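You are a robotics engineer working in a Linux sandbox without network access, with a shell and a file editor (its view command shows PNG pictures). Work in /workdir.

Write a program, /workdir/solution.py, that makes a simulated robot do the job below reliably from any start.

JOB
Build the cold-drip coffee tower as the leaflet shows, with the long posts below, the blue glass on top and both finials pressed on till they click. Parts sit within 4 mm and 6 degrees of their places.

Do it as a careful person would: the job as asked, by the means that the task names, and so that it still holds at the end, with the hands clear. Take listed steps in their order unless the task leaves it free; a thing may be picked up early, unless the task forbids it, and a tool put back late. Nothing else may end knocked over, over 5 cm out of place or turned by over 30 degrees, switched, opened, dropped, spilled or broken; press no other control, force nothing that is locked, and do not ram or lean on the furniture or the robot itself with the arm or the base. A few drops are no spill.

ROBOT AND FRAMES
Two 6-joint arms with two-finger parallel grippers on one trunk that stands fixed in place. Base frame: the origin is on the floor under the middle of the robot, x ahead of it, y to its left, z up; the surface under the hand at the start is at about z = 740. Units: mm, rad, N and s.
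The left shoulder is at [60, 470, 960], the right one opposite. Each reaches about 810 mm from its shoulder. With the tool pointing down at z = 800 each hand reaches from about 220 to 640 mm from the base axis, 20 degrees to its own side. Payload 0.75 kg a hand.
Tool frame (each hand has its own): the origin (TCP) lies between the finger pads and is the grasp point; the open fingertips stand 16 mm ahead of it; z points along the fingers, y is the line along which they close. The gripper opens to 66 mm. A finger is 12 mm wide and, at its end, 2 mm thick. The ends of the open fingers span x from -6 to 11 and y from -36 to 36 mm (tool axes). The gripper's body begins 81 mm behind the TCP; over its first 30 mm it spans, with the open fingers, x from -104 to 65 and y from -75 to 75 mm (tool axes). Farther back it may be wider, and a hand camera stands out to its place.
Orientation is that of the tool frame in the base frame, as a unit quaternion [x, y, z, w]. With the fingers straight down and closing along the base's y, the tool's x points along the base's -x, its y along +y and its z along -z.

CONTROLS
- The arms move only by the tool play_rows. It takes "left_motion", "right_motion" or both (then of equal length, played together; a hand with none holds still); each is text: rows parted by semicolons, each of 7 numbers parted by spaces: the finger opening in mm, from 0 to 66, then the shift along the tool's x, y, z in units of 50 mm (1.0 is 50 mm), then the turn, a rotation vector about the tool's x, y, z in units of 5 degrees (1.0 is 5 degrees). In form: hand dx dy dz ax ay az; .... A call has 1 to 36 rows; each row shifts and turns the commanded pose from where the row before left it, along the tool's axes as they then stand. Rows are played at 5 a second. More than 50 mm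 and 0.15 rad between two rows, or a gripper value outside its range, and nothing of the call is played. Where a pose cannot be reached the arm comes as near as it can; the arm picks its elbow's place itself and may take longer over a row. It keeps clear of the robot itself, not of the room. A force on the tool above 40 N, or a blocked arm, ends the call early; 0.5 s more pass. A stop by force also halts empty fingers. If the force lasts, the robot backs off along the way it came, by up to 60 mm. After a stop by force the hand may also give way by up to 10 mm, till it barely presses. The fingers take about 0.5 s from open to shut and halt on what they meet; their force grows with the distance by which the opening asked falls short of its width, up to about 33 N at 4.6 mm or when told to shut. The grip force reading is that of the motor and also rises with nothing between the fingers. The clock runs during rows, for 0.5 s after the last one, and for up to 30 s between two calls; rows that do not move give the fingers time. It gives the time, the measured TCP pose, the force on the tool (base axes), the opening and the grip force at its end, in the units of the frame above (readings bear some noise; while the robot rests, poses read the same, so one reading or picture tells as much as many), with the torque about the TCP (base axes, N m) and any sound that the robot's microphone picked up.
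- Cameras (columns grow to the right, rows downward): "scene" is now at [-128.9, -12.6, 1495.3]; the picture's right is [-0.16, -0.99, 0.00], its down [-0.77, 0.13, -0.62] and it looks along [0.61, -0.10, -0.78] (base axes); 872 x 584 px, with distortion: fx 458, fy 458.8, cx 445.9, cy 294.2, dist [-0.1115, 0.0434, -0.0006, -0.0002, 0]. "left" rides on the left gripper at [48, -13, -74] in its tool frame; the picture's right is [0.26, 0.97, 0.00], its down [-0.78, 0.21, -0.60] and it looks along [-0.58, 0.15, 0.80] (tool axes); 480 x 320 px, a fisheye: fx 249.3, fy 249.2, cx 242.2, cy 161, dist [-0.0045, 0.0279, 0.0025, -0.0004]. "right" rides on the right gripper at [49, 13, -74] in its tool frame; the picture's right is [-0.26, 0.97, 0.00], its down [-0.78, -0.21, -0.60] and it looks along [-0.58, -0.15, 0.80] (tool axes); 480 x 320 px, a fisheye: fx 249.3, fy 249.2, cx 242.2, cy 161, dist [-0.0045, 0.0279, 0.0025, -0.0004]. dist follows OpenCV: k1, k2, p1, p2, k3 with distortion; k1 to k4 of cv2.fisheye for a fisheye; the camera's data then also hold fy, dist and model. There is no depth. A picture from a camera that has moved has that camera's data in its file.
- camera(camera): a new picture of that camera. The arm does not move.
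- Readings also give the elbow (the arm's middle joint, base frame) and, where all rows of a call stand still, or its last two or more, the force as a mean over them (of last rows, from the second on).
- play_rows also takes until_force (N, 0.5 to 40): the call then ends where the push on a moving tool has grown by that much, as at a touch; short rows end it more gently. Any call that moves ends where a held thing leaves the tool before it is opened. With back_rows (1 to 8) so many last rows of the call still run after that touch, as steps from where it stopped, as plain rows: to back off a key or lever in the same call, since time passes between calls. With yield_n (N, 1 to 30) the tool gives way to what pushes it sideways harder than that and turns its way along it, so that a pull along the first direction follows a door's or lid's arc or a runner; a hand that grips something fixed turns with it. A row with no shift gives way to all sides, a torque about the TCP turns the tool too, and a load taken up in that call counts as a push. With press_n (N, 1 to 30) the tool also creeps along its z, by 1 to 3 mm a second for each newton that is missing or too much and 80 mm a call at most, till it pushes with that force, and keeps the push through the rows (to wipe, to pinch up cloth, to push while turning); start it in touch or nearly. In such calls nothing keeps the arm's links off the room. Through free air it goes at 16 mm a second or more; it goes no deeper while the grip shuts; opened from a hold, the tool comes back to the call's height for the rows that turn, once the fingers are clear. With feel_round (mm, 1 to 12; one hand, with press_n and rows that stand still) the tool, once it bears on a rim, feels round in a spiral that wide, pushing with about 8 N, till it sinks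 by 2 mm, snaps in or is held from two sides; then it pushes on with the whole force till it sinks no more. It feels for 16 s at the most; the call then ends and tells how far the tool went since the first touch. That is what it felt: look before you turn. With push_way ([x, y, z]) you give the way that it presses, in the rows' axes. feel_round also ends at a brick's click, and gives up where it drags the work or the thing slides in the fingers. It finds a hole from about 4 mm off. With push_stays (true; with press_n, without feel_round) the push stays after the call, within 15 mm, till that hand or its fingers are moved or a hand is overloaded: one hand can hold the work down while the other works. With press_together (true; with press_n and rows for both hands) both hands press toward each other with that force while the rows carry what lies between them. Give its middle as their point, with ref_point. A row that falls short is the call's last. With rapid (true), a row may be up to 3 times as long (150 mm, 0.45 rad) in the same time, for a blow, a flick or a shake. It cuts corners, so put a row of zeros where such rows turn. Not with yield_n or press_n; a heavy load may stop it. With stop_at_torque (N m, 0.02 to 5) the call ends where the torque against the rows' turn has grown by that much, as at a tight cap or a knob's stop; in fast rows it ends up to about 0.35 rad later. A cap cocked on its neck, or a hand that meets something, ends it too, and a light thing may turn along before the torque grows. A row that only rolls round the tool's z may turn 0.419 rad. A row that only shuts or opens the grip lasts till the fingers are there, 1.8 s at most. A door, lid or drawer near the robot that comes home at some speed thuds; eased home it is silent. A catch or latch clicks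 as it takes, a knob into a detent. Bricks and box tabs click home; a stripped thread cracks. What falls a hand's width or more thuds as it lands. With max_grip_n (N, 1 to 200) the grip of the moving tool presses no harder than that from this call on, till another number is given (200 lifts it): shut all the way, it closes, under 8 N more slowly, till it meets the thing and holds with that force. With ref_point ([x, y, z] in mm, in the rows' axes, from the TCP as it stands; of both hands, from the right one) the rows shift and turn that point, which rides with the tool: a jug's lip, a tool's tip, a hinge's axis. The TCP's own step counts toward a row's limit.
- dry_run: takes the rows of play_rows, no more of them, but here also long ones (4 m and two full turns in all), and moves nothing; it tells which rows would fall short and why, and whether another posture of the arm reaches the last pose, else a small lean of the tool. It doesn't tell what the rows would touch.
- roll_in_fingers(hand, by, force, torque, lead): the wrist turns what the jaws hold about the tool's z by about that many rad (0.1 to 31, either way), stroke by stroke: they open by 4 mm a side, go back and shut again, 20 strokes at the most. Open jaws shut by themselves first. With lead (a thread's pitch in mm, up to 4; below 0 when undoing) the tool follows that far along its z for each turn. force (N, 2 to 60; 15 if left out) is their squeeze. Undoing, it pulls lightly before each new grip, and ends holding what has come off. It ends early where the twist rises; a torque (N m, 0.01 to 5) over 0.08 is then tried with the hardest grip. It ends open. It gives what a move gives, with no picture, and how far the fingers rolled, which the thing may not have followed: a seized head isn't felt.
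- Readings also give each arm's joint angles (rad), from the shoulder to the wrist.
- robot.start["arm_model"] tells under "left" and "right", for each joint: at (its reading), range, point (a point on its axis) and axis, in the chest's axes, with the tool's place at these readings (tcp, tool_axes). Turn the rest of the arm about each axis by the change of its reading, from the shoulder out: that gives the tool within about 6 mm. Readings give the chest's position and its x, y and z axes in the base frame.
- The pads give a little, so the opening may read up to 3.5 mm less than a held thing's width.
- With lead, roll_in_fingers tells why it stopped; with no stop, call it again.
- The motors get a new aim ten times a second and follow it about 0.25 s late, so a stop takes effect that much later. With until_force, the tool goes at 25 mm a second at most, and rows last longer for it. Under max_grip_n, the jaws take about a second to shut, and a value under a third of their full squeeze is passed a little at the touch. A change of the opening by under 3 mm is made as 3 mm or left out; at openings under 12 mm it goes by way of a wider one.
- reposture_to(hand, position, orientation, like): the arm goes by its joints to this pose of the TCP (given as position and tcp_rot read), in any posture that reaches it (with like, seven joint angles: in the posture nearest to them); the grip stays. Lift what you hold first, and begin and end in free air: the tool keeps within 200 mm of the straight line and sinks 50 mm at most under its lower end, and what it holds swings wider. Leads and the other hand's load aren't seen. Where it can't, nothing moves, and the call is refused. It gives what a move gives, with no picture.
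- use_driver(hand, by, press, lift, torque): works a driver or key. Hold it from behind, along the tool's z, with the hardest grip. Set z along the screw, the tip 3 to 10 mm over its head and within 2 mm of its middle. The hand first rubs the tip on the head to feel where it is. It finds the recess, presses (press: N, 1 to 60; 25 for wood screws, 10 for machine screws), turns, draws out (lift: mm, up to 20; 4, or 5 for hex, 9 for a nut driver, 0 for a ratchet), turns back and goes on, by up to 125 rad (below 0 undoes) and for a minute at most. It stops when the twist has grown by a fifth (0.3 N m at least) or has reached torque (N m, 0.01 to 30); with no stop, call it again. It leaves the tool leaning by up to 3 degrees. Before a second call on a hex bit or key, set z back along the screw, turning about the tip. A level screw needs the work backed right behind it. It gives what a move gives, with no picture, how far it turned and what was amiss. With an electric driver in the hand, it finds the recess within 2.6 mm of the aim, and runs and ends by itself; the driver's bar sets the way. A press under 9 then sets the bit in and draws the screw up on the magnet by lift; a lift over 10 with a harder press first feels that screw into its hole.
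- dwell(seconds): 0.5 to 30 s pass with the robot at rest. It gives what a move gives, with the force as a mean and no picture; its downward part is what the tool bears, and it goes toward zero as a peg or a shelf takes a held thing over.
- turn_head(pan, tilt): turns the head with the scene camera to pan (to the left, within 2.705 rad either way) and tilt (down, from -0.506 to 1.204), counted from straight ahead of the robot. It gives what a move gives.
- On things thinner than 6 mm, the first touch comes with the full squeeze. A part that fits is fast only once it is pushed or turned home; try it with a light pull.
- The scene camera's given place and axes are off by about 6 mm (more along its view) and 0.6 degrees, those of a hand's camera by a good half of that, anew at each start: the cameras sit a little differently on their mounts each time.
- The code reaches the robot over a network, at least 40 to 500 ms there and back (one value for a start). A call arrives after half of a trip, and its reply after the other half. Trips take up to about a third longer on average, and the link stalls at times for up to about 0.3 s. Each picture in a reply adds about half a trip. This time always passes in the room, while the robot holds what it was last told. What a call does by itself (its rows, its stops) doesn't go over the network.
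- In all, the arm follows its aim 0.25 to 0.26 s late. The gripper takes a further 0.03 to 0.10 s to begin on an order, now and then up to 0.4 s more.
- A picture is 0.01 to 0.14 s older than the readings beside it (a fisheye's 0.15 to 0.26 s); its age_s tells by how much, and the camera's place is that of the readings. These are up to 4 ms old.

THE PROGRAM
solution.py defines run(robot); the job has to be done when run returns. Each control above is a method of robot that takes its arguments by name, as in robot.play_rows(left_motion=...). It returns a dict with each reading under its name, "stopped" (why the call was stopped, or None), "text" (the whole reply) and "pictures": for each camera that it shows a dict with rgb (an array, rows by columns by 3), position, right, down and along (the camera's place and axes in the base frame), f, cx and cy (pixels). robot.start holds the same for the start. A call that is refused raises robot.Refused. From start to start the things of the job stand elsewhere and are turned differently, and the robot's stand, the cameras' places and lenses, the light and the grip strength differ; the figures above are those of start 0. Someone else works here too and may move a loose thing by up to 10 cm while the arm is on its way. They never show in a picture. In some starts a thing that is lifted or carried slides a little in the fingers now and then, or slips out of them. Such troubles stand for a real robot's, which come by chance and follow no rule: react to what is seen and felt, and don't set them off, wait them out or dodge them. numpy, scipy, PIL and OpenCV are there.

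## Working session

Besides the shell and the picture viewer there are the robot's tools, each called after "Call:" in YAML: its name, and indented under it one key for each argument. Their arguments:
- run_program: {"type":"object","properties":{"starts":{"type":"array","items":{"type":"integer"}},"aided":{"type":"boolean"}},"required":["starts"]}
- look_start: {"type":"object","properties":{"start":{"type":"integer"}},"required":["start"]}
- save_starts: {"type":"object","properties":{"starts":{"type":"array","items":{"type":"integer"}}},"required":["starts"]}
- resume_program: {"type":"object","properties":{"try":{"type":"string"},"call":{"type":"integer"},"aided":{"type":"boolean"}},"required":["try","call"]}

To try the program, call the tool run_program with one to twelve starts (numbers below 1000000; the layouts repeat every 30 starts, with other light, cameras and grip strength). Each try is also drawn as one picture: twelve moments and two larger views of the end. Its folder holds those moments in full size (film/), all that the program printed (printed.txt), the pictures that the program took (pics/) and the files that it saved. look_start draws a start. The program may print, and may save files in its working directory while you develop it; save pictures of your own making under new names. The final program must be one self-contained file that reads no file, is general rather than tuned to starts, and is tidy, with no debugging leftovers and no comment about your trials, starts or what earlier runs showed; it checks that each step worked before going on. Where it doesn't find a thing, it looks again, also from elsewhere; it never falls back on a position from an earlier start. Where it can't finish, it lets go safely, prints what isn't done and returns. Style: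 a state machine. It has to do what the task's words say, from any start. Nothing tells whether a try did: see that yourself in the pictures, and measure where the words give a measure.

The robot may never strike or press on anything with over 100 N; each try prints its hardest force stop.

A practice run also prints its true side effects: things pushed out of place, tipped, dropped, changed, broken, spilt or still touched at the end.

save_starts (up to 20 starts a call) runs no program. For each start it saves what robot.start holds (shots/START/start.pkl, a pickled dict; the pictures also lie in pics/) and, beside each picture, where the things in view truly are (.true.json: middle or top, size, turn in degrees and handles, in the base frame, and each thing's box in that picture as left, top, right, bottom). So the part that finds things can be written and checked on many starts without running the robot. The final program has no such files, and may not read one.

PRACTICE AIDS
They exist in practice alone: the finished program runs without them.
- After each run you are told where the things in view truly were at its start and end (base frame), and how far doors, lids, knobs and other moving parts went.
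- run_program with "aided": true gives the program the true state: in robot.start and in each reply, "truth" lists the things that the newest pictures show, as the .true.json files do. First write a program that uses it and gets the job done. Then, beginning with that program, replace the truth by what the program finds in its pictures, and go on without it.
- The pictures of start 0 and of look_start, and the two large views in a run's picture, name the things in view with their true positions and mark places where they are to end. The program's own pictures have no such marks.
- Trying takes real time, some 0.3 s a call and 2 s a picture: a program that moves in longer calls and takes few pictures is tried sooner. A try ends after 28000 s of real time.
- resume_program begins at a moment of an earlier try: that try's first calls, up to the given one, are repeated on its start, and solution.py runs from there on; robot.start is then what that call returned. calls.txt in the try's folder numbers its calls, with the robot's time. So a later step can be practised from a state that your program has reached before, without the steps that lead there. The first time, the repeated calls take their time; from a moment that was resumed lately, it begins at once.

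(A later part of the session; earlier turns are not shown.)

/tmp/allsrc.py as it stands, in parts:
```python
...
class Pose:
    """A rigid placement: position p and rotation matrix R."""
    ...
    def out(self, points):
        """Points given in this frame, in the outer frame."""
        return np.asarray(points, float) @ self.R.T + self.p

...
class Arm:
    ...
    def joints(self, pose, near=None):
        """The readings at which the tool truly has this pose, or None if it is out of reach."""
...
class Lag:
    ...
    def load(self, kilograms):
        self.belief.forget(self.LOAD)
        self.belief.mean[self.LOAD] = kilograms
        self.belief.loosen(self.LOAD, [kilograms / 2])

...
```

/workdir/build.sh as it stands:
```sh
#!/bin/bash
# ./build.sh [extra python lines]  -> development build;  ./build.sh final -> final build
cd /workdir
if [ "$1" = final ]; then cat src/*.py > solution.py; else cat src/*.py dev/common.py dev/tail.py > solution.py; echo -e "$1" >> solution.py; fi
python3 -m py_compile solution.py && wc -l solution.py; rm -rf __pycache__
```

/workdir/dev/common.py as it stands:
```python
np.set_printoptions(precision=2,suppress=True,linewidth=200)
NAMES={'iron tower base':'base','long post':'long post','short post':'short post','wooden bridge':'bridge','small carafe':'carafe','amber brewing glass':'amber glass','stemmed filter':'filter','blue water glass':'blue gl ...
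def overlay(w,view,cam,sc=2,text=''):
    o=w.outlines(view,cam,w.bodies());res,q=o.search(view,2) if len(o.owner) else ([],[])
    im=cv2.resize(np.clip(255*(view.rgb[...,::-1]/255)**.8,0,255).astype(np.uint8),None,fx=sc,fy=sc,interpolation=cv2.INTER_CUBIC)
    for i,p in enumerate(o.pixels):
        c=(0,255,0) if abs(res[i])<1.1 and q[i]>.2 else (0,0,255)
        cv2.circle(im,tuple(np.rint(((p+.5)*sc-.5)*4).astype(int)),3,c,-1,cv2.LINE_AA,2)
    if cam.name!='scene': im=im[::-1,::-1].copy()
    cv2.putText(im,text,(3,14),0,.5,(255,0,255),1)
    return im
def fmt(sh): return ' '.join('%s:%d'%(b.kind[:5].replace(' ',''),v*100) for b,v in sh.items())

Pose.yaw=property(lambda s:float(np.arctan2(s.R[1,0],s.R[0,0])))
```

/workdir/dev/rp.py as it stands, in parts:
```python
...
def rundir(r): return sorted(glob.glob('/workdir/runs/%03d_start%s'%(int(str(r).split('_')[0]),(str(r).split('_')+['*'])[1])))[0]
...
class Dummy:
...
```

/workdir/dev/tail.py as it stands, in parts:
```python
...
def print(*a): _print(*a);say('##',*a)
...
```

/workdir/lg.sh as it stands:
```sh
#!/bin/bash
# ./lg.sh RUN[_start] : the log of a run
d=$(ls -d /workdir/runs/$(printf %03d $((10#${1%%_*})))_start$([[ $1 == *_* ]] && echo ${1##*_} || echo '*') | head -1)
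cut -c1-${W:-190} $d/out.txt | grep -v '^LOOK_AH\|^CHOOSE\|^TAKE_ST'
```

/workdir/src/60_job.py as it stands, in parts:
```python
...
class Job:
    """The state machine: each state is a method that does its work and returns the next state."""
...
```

```bash
cd /workdir && W=170 ./lg.sh 55_82 | sed 's/ sig \[[^]]*\]//; s/| mean.*//; s/ dq.*//' | head -50; ./build.sh ""
```

```text
INSPECT [0] call 39 t 0 real 1 
   40 look R caraf 100 | err [15.2  3.8 -0.9] tilt 5 
   41 look L caraf 97 | err [14.7  3.4 -0.4] tilt 5 
## trouble: the carafe is not home
RECOVER [0] call 41 t 0 real 6 
   43 look S caraf 100 | err [14.8  3.4 -0.3] tilt 5 
   44 look S caraf 100 | err [14.8  3.4 -0.3] tilt 5 
APPROACH [0] call 44 t 108 real 19 carafe right pitch 20 w 60 side 0 stop None at [ 398.7 -139.9  761.8]
   45 118s mv R to [ 364. -172.  839.] err [ 2.1 -1.2 -3.2]
   46 look R caraf 96 | err [14.8  3.5 -0.3] tilt 5 
   47 121s mv R to [ 382. -155.  821.] err [0.8 0.7 0.9]
   48 look R caraf 97 | err [14.9  3.6 -0.4] tilt 5 
   49 124s mv R to [ 397. -142.  806.] err [-1.1 -1.3 -0.8]
   50 125s mv R to [ 397. -142.  806.] err [ 0.2 -0.5 -0.3]
GRASP [0] call 50 t 125 real 37 
   52 129s mv R to [ 397. -142.  848.] err [-0.3  0.4 -1. ]
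   53 look R caraf 96 | err [14.9  4.2 -0.4] tilt 5 
CARRY [0] call 53 t 129 real 45 
   54 131s mv L to [363. -23. 851.] err [ 0.1 -0.1 -0.1]
   55 133s mv R to [ 398. -140.  834.] err [1.  0.  0.8]
ALIGN [0] call 55 t 133 real 51 
   56 look R caraf 100 off [ 1.1  0.5 30.3] (1.2) lean 0.2 inhand [-0.4  0.  -0.8] | err [14.5  3.9 -0.2] tilt 0 
   57 look L caraf 100 off [ 1.4  0.6 30.4] (1.5) lean 0.4 inhand [-0.6 -0.  -0.7] | err [14.8  4.1 -0.1] tilt 0 
   58 137s mv R to [ 398. -141.  818.] err [-1.   0.1 -0.3]
   59 look R caraf 96 off [-1.   0.1 13.8] (1.0) lean 0.1 inhand [-0.6 -0.  -0.7] | err [14.7  3.7  0.3] tilt 0 
   60 look L caraf 100 off [-1.1  0.1 13.8] (1.1) lean 0.1 inhand [-0.5  0.  -0.8] | err [14.5  3.7  0.3] tilt 0 
INSERT [0] call 60 t 137 real 65 
   61 141s mv R to [ 398. -140.  803.] err [-0.9  0.2  0.4]
   62 look R caraf 100 off [-1.4  0.2 -0.7] (1.4) lean 0.4 inhand [-0.4  0.  -0.9] | err [14.6  4.  -0.2] tilt 0 
   63 look L caraf 97 off [-1.2  0.3 -0.5] (1.2) lean 0.2 inhand [-0.4  0.  -1. ] | err [14.7  4.  -0. ] tilt 0 
RELEASE [0] call 63 t 141 real 75 
   65 146s mv R to [ 367. -168.  839.] err [-0.1 -0.2 -1.2]
INSPECT [0] call 65 t 146 real 80 
   66 look R caraf 89 | err [15.1  4.  -0.3] tilt 0 
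   seated carafe [ 0.6 -0.  -0.8] lean 0.5
END real 81 /workdir/runs/055_start82 True
2454 solution.py
```

Call:
run_program:
  starts: [77,78,80]
  aided: true

```text
start 77: the program ran to its end; ended at 696 s after 395 calls; force stops 0; side effects: none; picture: runs/056_start77/film.png
truly, at the start (base frame, mm): iron tower base middle [508.0, 51.0, 759.0], turned 33.0 degrees; long post middle [467.0, 343.0, 817.0], turned -88.0 degrees; short post middle [471.0, 243.0, 797.0], turned -88.0 degrees; wooden bridge middle [265.0, 229.0, 746.0], turned -86.0 degrees; long post middle [469.0, 293.0, 817.0], turned -88.0 degrees; short post middle [473.0, 193.0, 797.0], turned -88.0 degrees; wooden bridge middle [373.0, 315.0, 746.0], turned -97.0 degrees; small carafe middle [465.0, -156.0, 778.0], turned -92.0 degrees; amber brewing glass middle [438.0, -326.0, 769.0], turned -139.0 degrees; stemmed filter middle [344.0, -277.0, 774.0], turned 132.0 degrees; blue water glass middle [566.0, -242.0, 780.0], turned -21.0 degrees; wooden lid middle [246.0, 91.0, 755.0], turned -91.0 degrees; brass finial middle [335.0, 67.0, 752.0], turned -11.0 degrees; brass finial middle [337.0, -52.0, 752.0], turned 47.0 degrees; peg board middle [470.0, 268.0, 752.0], turned -88.0 degrees
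truly, at the end (base frame, mm): iron tower base middle [508.0, 51.0, 759.0], turned 33.0 degrees; long post middle [566.0, 88.0, 827.0], turned -98.0 degrees; short post middle [566.0, 88.0, 924.0], turned -74.0 degrees; wooden bridge middle [508.0, 52.0, 954.0], turned 32.0 degrees; long post middle [451.0, 15.0, 827.0], turned -116.0 degrees; short post middle [451.0, 15.0, 924.0], turned -96.0 degrees; wooden bridge middle [509.0, 51.0, 871.0], turned -147.0 degrees; small carafe middle [509.0, 51.0, 798.0], turned 14.0 degrees; amber brewing glass middle [508.0, 52.0, 886.0], turned -112.0 degrees; stemmed filter middle [508.0, 52.0, 895.0], turned 153.0 degrees; blue water glass middle [509.0, 52.0, 980.0], turned 12.0 degrees; wooden lid middle [508.0, 51.0, 1028.0], turned 31.0 degrees; brass finial middle [451.0, 15.0, 973.0], turned -23.0 degrees; brass finial middle [566.0, 88.0, 973.0], turned 68.0 degrees
trouble: the right arm stopped: right hand out of reach, approached as far as the arm can
the tower is built

start 78: the program ran to its end; ended at 801 s after 383 calls; force stops 0; side effects: none; picture: runs/056_start78/film.png
truly, at the start (base frame, mm): iron tower base middle [485.0, 35.0, 759.0], turned -76.0 degrees; long post middle [518.0, 354.0, 817.0], turned -58.0 degrees; short post middle [571.0, 269.0, 797.0], turned -58.0 degrees; wooden bridge middle [238.0, 236.0, 746.0], turned -93.0 degrees; long post middle [544.0, 311.0, 817.0], turned -58.0 degrees; short post middle [597.0, 226.0, 797.0], turned -58.0 degrees; wooden bridge middle [401.0, 305.0, 746.0], turned 92.0 degrees; small carafe middle [436.0, -174.0, 778.0], turned -53.0 degrees; amber brewing glass middle [230.0, -104.0, 769.0], turned -159.0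 degrees; stemmed filter middle [294.0, -230.0, 774.0], turned 38.0 degrees; blue water glass middle [557.0, -234.0, 780.0], turned 0.0 degrees; wooden lid middle [357.0, -83.0, 755.0], turned -4.0 degrees; brass finial middle [240.0, 79.0, 752.0], turned 89.0 degrees; brass finial middle [292.0, -18.0, 752.0], turned -15.0 degrees; juice beaker middle [345.0, 905.0, 773.0], turned -90.0 degrees; auger middle [340.0, 995.0, 778.0], turned -90.0 degrees
truly, at the end (base frame, mm): iron tower base middle [485.0, 35.0, 759.0], turned -76.0 degrees; long post middle [469.0, 101.0, 827.0], turned -82.0 degrees; short post middle [469.0, 101.0, 924.0], turned -76.0 degrees; wooden bridge middle [485.0, 35.0, 954.0], turned 103.0 degrees; long post middle [501.0, -32.0, 827.0], turned -93.0 degrees; short post middle [501.0, -32.0, 924.0], turned -58.0 degrees; wooden bridge middle [486.0, 34.0, 871.0], turned 104.0 degrees; small carafe middle [485.0, 35.0, 798.0], turned -85.0 degrees; amber brewing glass middle [485.0, 33.0, 886.0], turned -73.0 degrees; stemmed filter middle [485.0, 32.0, 895.0], turned 40.0 degrees; blue water glass middle [485.0, 36.0, 980.0], turned 32.0 degrees; wooden lid middle [485.0, 36.0, 1028.0], turned 9.0 degrees; brass finial middle [501.0, -32.0, 973.0], turned 13.0 degrees; brass finial middle [469.0, 101.0, 973.0], turned 7.0 degrees
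trouble: the carafe is not where it was
the tower is built

start 80: the program ran to its end; ended at 753 s after 402 calls; force stops 0; side effects: none; picture: runs/056_start80/film.png
truly, at the start (base frame, mm): iron tower base middle [520.0, -73.0, 759.0], turned 4.0 degrees; long post middle [492.0, 180.0, 817.0], turned -70.0 degrees; short post middle [527.0, 86.0, 797.0], turned -70.0 degrees; wooden bridge middle [248.0, 11.0, 746.0], turned -84.0 degrees; long post middle [510.0, 133.0, 817.0], turned -70.0 degrees; short post middle [544.0, 40.0, 797.0], turned -70.0 degrees; wooden bridge middle [392.0, 146.0, 746.0], turned -82.0 degrees; small carafe middle [345.0, -353.0, 778.0], turned 38.0 degrees; amber brewing glass middle [623.0, -211.0, 769.0], turned -28.0 degrees; stemmed filter middle [425.0, -295.0, 774.0], turned 166.0 degrees; blue water glass middle [501.0, -399.0, 780.0], turned -161.0 degrees; wooden lid middle [374.0, -516.0, 755.0], turned 153.0 degrees; brass finial middle [462.0, -188.0, 752.0], turned 24.0 degrees; brass finial middle [312.0, -204.0, 752.0], turned 14.0 degrees; coffee tower leaflet middle [727.0, -487.0, 873.0], turned -89.0 degrees; peg board middle [518.0, 110.0, 752.0], turned -70.0 degrees
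truly, at the end (base frame, mm): iron tower base middle [520.0, -73.0, 759.0], turned 4.0 degrees; long post middle [588.0, -68.0, 827.0], turned -86.0 degrees; short post middle [588.0, -67.0, 924.0], turned -86.0 degrees; wooden bridge middle [519.0, -72.0, 871.0], turned -176.0 degrees; long post middle [452.0, -78.0, 827.0], turned -91.0 degrees; short post middle [453.0, -78.0, 924.0], turned -95.0 degrees; wooden bridge middle [521.0, -72.0, 954.0], turned -176.0 degrees; small carafe middle [520.0, -73.0, 798.0], turned 34.0 degrees; amber brewing glass middle [519.0, -71.0, 886.0], turned -6.0 degrees; stemmed filter middle [520.0, -71.0, 895.0], turned 153.0 degrees; blue water glass middle [522.0, -71.0, 980.0], turned -122.0 degrees; wooden lid middle [522.0, -72.0, 1028.0], turned -149.0 degrees; brass finial middle [588.0, -67.0, 973.0], turned 27.0 degrees; brass finial middle [453.0, -78.0, 973.0], turned -2.0 degrees; juice beaker middle [345.0, 755.0, 773.0], turned -90.0 degrees; auger middle [340.0, 845.0, 778.0], turned -90.0 degrees
trouble: the carafe has left the fingers
trouble: the right arm stopped: right hand out of reach, approached as far as the arm can
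trouble: the right arm stopped: stopped in row 5 (right hand): the held thing left the tool; the commanded pose is now the measured one
the tower is built
```

```bash
cd /workdir && for s in 77 80; do echo "=== $s"; W=230 ./lg.sh 56_$s | sed 's/ sig \[[^]]*\]//; s/| mean.*//' | grep -B9 -A9 'out of reach, appr' | head -30; done
```

```text
=== 77
   336 push 36 aim [ 0.6 -0.9  0. ] at [-0.8 -0.4 -6.2] F [-0.1 -1.5 25.9] w 18.9 l[-1 -1  0]/0 s[-1  0  0]/1 b[-1  0 -1]/1
   337 push 0 aim [-0.8 -0.4 -6.2] at [-1.4 -0.4 -6.2] F [ 1.6 -0.4 -0.6] w 18.9 l[0 0 0]/0 s[-1  0  0]/1 b[-1  0 -1]/1
RELEASE [10] call 337 t 598 real 1494 
   339 601s mv R to [ 438.  -14. 1025.] err [ 0.3  0.5 -0.8] dq [-2  1  2  7 -5 -6] F [6 8 1] w 39.9 g 0
INSPECT [10] call 339 t 601 real 1502 
   340 look R finia 93 | err [ 6.4 -3.8  0. ] tilt 0 
   seated finial [-0.2  0.6 -0.8] lean 0.2
   341 look S finia 95 | err [ 6.3 -4.1  0.2] tilt 0 
APPROACH [11] call 341 t 601 real 1509 blue glass right pitch 55 w 58 side 0 stop None at [ 571.9 -247.   740. ]
   extra 342 {'right hand out of reach, approached as far as the arm can': "row 9 (row 9: the arm can't take that pose from this posture; short by 40.0 mm and 0.122 rad)"}
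   342 608s mv R to [ 526. -262.  837.] err [  1.6  46.5 129.7] dq [  32 -261 -143  505  378 -540] F [ 6  3 -3] w 65.9 g 0
## trouble: the right arm stopped: right hand out of reach, approached as far as the arm can
RECOVER [11] call 342 t 608 real 1516 
   344 look S blue  100 | err [ 6. -5.  0.] tilt 0 
   345 look S blue  100 | err [ 6. -5.  0.] tilt 0 
APPROACH [11] call 345 t 609 real 1524 blue glass right pitch 55 w 58 side 0 stop None at [ 572. -247.  740.]
   346 615s mv R to [ 526. -262.  837.] err [ 5.5 -0.1 10.4] dq [ -5 -11  -3 -17 -20  14] F [2 1 2] w 65.9 g 0
   347 look R blue  95 | err [ 6. -5.  0.] tilt 0 
   348 617s mv R to [ 549. -255.  820.] err [0.8 0.  0.7] dq [ 0  1 -1  1 -5 -2] F [-6 -2  3] w 65.9 g 0
   349 look R blue  86 | err [ 6. -5.  0.] tilt 0 
   350 620s mv R to [ 569. -248.  806.] err [-1.   2.2 -0.5] dq [ 7  3  1  9 -9 -4] F [-6 -3  2] w 65.9 g 0
=== 80
   69 189s mv L to [484. 136. 888.] err [ 0.5  2.9 -0.3] dq [-4 -4 10 -3 -9  3] F [1 1 4] w 35.7 g 0
   70 look L long  97 | err [ -2.4 -12.7   0.2] tilt 0 
   71 192s mv L to [496. 128. 862.] err [1.  0.5 0.6] dq [-1  0 -1 -6  0  1] F [-5  4  2] w 35.7 g 0
   72 look L long  94 | err [ -2.5 -12.7   0.2] tilt 0 
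   73 194s mv L to [507. 121. 840.] err [-0.7  0.1  0.1] dq [ 1 -2  3 -3 -1 -3] F [-5  4  2] w 35.7 g 0
GRASP [2] call 73 t 194 real 361 
   75 198s mv L to [506. 121. 882.] err [ 0.2  0.4 -0.6] dq [ 1  1  1 -7 -1  7] F [ 1 -1 -5] w 18.5 g 26
   76 look L long  81 | err [ -3.  -12.4  -0.2] tilt 0 
CARRY [2] call 76 t 198 real 370 
   extra 77 {'right hand out of reach, approached as far as the arm can': "row 7 (row 7: the arm can't take that pose from this posture; short by 8.0 mm and 0.017 rad)"}
   77 201s mv R to [ 381. -154.  824.] err [85.9 -9.5  2.3] dq [-145   89 -335  468  423 -660] F [ 5  3 -4] w 65.5 g 0
## trouble: the right arm stopped: right hand out of reach, approached as far as the arm can
RECOVER [2] call 77 t 201 real 378 
   78 look L long  80 off [ 60.3 209.3  32.4] (217.8) lean 1.0 inhand [ 0.3 -0.1 -0.6] | err [ -2.8 -13.   -0.6] tilt 0 
   79 look S long  93 off [ 60.4 209.2  32.4] (217.8) lean 1.0 inhand [ 0.3 -0.1 -0.5] | err [ -3.7 -13.   -0.6] tilt 0 
REGAIN [2] call 79 t 201 real 385 
CARRY [2] call 79 t 201 real 385 
   80 206s mv R to [ 381. -153.  824.] err [ 3.7  4.9 14.6] dq [  6 -26  -5  23  -8 -27] F [ 3  4 -4] w 65.5 g 0
   81 210s mv L to [448. -90. 890.] err [-2.4 -2.9  1.2] dq [ 5  1 -5  0 -1  1] F [-3  4  0] w 18.5 g 26
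ALIGN [2] call 81 t 210 real 402 
   82 look L long  84 off [-1.8 -2.6 40.1] (3.2) lean 0.4 inhand [ 0.5 -0.2 -0.8] | err [ -5.3 -11.3   0.1] tilt 1 
```

```bash
cd /workdir && W=230 ./lg.sh 56_78 | sed 's/ sig \[[^]]*\]//; s/ inhand \[[^]]*\]//; s/| mean.*//; s/ dq.*//' | awk '/^ALIGN \[[45]\]/{f=1} /^APPROACH/{f=0} f'; W=200 ./lg.sh 56_80 | grep '^##\|^APPROACH'
```

```text
ALIGN [4] call 138 t 330 real 625 
   139 look L amber 93 off [ 0.2  1.9 40.7] (1.9) lean 0.5 | err [4.2 9.2 0.1] tilt 0 
   140 look R amber 91 off [ 0.7  1.5 40.1] (1.7) lean 0.3 | err [4.6 7.9 0.5] tilt 0 
   141 334s mv L to [489.  43. 937.] err [ 2.2  1.9 -0.4]
   142 look L amber 96 off [ 2.1  1.7 27.3] (2.7) lean 0.0 | err [ 4.9  9.  -0.3] tilt 1 
   143 look R amber 87 off [ 2.2  1.7 27.2] (2.7) lean 0.1 | err [4.9 9.  0.6] tilt 1 
   144 340s mv L to [489.  43. 937.] err [ 1.4 -1.4  0.1]
   145 look L amber 95 off [ 1.4 -1.3 28. ] (1.9) lean 0.1 | err [5.1 8.9 0.4] tilt 1 
   146 look R amber 85 off [ 1.4 -1.3 27.9] (1.9) lean 0.1 | err [5.1 8.9 0.3] tilt 1 
INSERT [4] call 146 t 340 real 653 
   147 344s mv L to [489.  43. 922.] err [-0.9 -0.5 -0.1]
   148 look L amber 99 off [-1.  -0.2 12.5] (1.0) lean 0.5 | err [ 4.7  8.9 -0.1] tilt 0 
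   149 look R amber 88 off [-0.9 -0.3 12.3] (0.9) lean 0.3 | err [4.6 8.8 0.7] tilt 0 
   150 348s mv L to [489.  43. 908.] err [-0.4 -1.4  0.7]
   151 look L amber 91 off [-0.2 -0.8 -0.6] (0.9) lean 0.2 | err [ 4.3  9.1 -0.2] tilt 0 
   152 look R amber 95 off [-0.3 -0.7 -0.4] (0.8) lean 0.2 | err [4.5 9.1 0. ] tilt 0 
RELEASE [4] call 152 t 348 real 683 
   154 354s mv L to [459.  74. 942.] err [ 1.2 -0.1 -0.1]
INSPECT [4] call 154 t 354 real 693 
   155 look L amber 97 | err [3.4 9.2 0.5] tilt 0 
   seated amber glass [-0.3  0.4  0.1] lean 0.2
   156 look S amber 81 | err [3.6 9.1 0.3] tilt 0 
ALIGN [5] call 167 t 387 real 751 
   168 look R filte 90 off [-0.1  3.1 78.5] (3.1) lean 0.4 | err [ 5.9  9.3 -1.3] tilt 1 
   169 look L filte 59 off [-1.   2.3 79.3] (2.5) lean 0.1 | err [ 5.1  8.4 -0.5] tilt 1 
      seek filter 59 -> 89 moved [-0.3 -0.7  0.8] turned 1.1
   170 391s mv R to [487.  38. 991.] err [-0.2  1.4 -0.5]
   171 look R filte 76 off [-0.6  1.6 61.1] (1.7) lean 0.4 | err [4.7 8.2 0.3] tilt 0 
   172 look L filte 63 off [-0.6  1.5 61.3] (1.6) lean 0.3 | err [4.7 8.1 0.5] tilt 0 
INSERT [5] call 172 t 391 real 766 
   173 395s mv R to [487.  38. 977.] err [ 0.6 -0.6 -0.3]
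   174 look R filte 85 off [ 1.5  0.4 45.7] (1.6) lean 0.7 | err [ 5.4  8.7 -1.1] tilt 0 
   175 look L filte 73 off [ 1.  -0.1 46. ] (1.0) lean 0.8 | err [4.9 8.2 0.2] tilt 0 
   176 401s mv R to [488.  38. 929.] err [-0.  -0.5  0.4]
   177 look R filte 74 off [-0.3 -1.3 -1.1] (1.3) lean 1.2 | err [ 5.3  8.6 -1. ] tilt 1 
   178 look L filte 92 off [-0.4 -1.4 -1. ] (1.4) lean 0.9 | err [ 4.2  8.5 -0.8] tilt 1 
RELEASE [5] call 178 t 401 real 795 
   180 407s mv R to [463.   9. 969.] err [ 1.  -0.1  0.7]
INSPECT [5] call 180 t 407 real 805 
   181 look R filte 90 | err [ 5.7  9.3 -0.7] tilt 0 
   seated filter [-1.2 -0.5 -0.9] lean 0.5
   182 look S filte 86 | err [ 5.4  9.  -0.4] tilt 0 
APPROACH [0] call 19 t 49 real 90 carafe right pitch 10 w 60 side 0 stop None at [ 337.4 -364.8  740. ]
## trouble: the carafe has left the fingers
APPROACH [1] call 39 t 96 real 228 long post left pitch 55 w 19 side -1 stop None at [491.  167.2 749.7]
APPROACH [2] call 68 t 176 real 340 long post left pitch 30 w 19 side 1 stop None at [507.8 120.3 749.7]
## trouble: the right arm stopped: right hand out of reach, approached as far as the arm can
APPROACH [3] call 102 t 234 real 483 bridge right pitch 15 w 12 side 0 stop None at [244.7   0.4 740. ]
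APPROACH [4] call 128 t 286 real 595 amber glass right pitch 30 w 55 side 0 stop None at [ 617.4 -225.8  740. ]
APPROACH [5] call 154 t 330 real 696 filter right pitch 75 w 13 side 0 stop [ 550. -240.  740.] at [ 432.7 -296.5  757.5]
APPROACH [5] call 171 t 371 real 768 filter right pitch 30 w 13 side 0 stop None at [ 551.2 -239.2  740. ]
APPROACH [6] call 196 t 412 real 856 short post left pitch 60 w 19 side -1 stop None at [524.1  72.6 749.8]
APPROACH [7] call 222 t 456 real 965 short post left pitch 40 w 19 side 1 stop None at [541.1  25.7 749.8]
APPROACH [8] call 250 t 503 real 1080 bridge right pitch 30 w 28 side 0 stop None at [389.4 134.2 740. ]
APPROACH [9] call 277 t 552 real 1211 finial right pitch 50 w 21 side -1 stop None at [ 455.8 -200.4  740. ]
APPROACH [10] call 305 t 598 real 1360 finial right pitch 10 w 21 side 1 stop None at [ 305.2 -215.4  740. ]
## trouble: the right arm stopped: stopped in row 5 (right hand): the held thing left the tool; the commanded pose is now the measured one
APPROACH [10] call 317 t 617 real 1399 finial right pitch 10 w 21 side 1 stop None at [ 307.9 -211.1  740. ]
APPROACH [11] call 345 t 660 real 1534 blue glass right pitch 50 w 58 side 0 stop None at [ 492.2 -412.2  740. ]
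APPROACH [12] call 377 t 707 real 1661 lid right pitch 40 w 17 side 0 stop None at [ 364.3 -528.1  740. ]
## the tower is built
```

```bash
cd /workdir/dev && export OMP_NUM_THREADS=1; cat > t39.py <<'E'
from rp import *
np.set_printoptions(precision=2,suppress=True,linewidth=200)
def path(arm,m):
    q=m['q0'];out=[]
    for p,R in m['poses']:
        arm.belief.mean[:]=0;r=arm.joints(Pose(p,R),q)
        out.append(r);q=q if r is None else r
    return out
if __name__=='__main__':
  for r,n in (('56_77',342),('56_80',77)):
    d=rundir(r);j=Job(Dummy(pickle.load(open(d+'/dump/start.pkl','rb'))));M=pickle.load(open(d+'/dump/moves.pkl','rb'))
    m=[m for m in M if m['n']==n][0];arm=[a for a in j.world.arms if a.name==m['arm']][0]
    print(r,'q0',m['q0'],'end',m['q'],'goal',m['goal'])
    for i,(q,(p,R)) in enumerate(zip(path(arm,m),m['poses'])): print('  ',i+1,p.round(),q)
E
python3 t39.py
```

```text
56_77 q0 [ 0.89  0.46  1.16 -0.01  0.97  0.04] end [ 0.53  0.2   1.96  0.82  0.   -0.72] goal [ 0.5   0.46  2.1   0.31 -0.37 -0.18]
   1 [ 435.  -14. 1038.] [ 0.87  0.4   1.21  0.07  0.89 -0.04]
   2 [ 442.  -21. 1030.] [ 0.81  0.37  1.34  0.24  0.74 -0.2 ]
   3 [ 456.  -36. 1025.] [ 0.76  0.33  1.46  0.42  0.59 -0.36]
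   4 [ 473.  -60. 1018.] [ 0.7   0.29  1.59  0.59  0.44 -0.53]
   5 [ 491.  -91. 1011.] [ 0.65  0.26  1.7   0.75  0.3  -0.67]
   6 [ 506. -126. 1001.] [ 0.61  0.23  1.8   0.89  0.18 -0.8 ]
   7 [ 516. -164.  989.] [ 0.57  0.2   1.88  1.01  0.08 -0.92]
   8 [ 521. -201.  977.] [ 0.53  0.18  1.96  1.12 -0.02 -1.02]
   9 [ 522. -239.  963.] [ 0.5   0.16  2.03  1.22 -0.1  -1.11]
   10 [ 524. -251.  930.] [ 0.5   0.22  2.05  1.09 -0.16 -0.98]
   11 [ 526. -256.  908.] [ 0.5   0.27  2.07  0.92 -0.21 -0.8 ]
   12 [ 527. -257.  887.] [ 0.5   0.32  2.08  0.74 -0.26 -0.62]
   13 [ 527. -255.  867.] [ 0.5   0.38  2.09  0.57 -0.31 -0.45]
   14 [ 523. -251.  847.] [ 0.5   0.43  2.1   0.4  -0.36 -0.27]
   15 [ 521. -247.  837.] [ 0.5   0.46  2.1   0.31 -0.38 -0.18]
   16 [ 521. -247.  837.] [ 0.5   0.46  2.1   0.31 -0.38 -0.18]
   17 [ 521. -247.  837.] [ 0.5   0.46  2.1   0.31 -0.38 -0.18]
56_80 q0 [ 0.46  0.7   1.45  0.8   0.58 -1.33] end [ 0.68  0.47  1.94  0.46  0.01 -0.66] goal [ 0.82  0.38  2.27 -0.01 -0.41  0.  ]
   1 [ 561. -135.  874.] [ 0.46  0.64  1.43  0.78  0.6  -1.29]
   2 [ 560. -136.  906.] [ 0.46  0.58  1.41  0.71  0.65 -1.2 ]
   3 [ 545. -138.  889.] [ 0.5   0.55  1.51  0.62  0.54 -1.07]
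   4 [ 528. -140.  872.] [ 0.55  0.52  1.62  0.52  0.4  -0.9 ]
   5 [ 508. -140.  859.] [ 0.6   0.49  1.74  0.43  0.25 -0.74]
   6 [ 486. -139.  850.] [ 0.65  0.46  1.86  0.33  0.1  -0.57]
   7 [ 460. -137.  844.] [ 0.7   0.43  1.98  0.23 -0.05 -0.41]
   8 [ 431. -132.  842.] [ 0.75  0.4   2.1   0.13 -0.2  -0.24]
   9 [ 397. -127.  841.] [ 0.8   0.37  2.21  0.04 -0.35 -0.08]
   10 [ 378. -125.  842.] [ 0.82  0.35  2.27 -0.01 -0.42  0.01]
   11 [ 378. -125.  842.] [ 0.82  0.35  2.27 -0.01 -0.42  0.01]
   12 [ 378. -125.  842.] [ 0.82  0.35  2.27 -0.01 -0.42  0.01]
```

```bash
cd /workdir && ls && wc -l src/* && cat build.sh
```

```text
build.sh
crop.py
dev
lg.sh
mk.sh
mont.py
ov.py
pics
runs
shots
solution.py
src
start0
tab.py
   105 src/10_math.py
   123 src/20_shapes.py
    68 src/25_parts.py
    28 src/28_palette.py
   173 src/30_view.py
   260 src/40_bodies.py
   326 src/45_world.py
   385 src/50_plan.py
   154 src/55_drive.py
   659 src/60_job.py
  2281 total
#!/bin/bash
# ./build.sh [extra python lines]  -> development build;  ./build.sh final -> final build
cd /workdir
if [ "$1" = final ]; then cat src/*.py > solution.py; else cat src/*.py dev/common.py dev/tail.py > solution.py; echo -e "$1" >> solution.py; fi
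python3 -m py_compile solution.py && wc -l solution.py; rm -rf __pycache__
```

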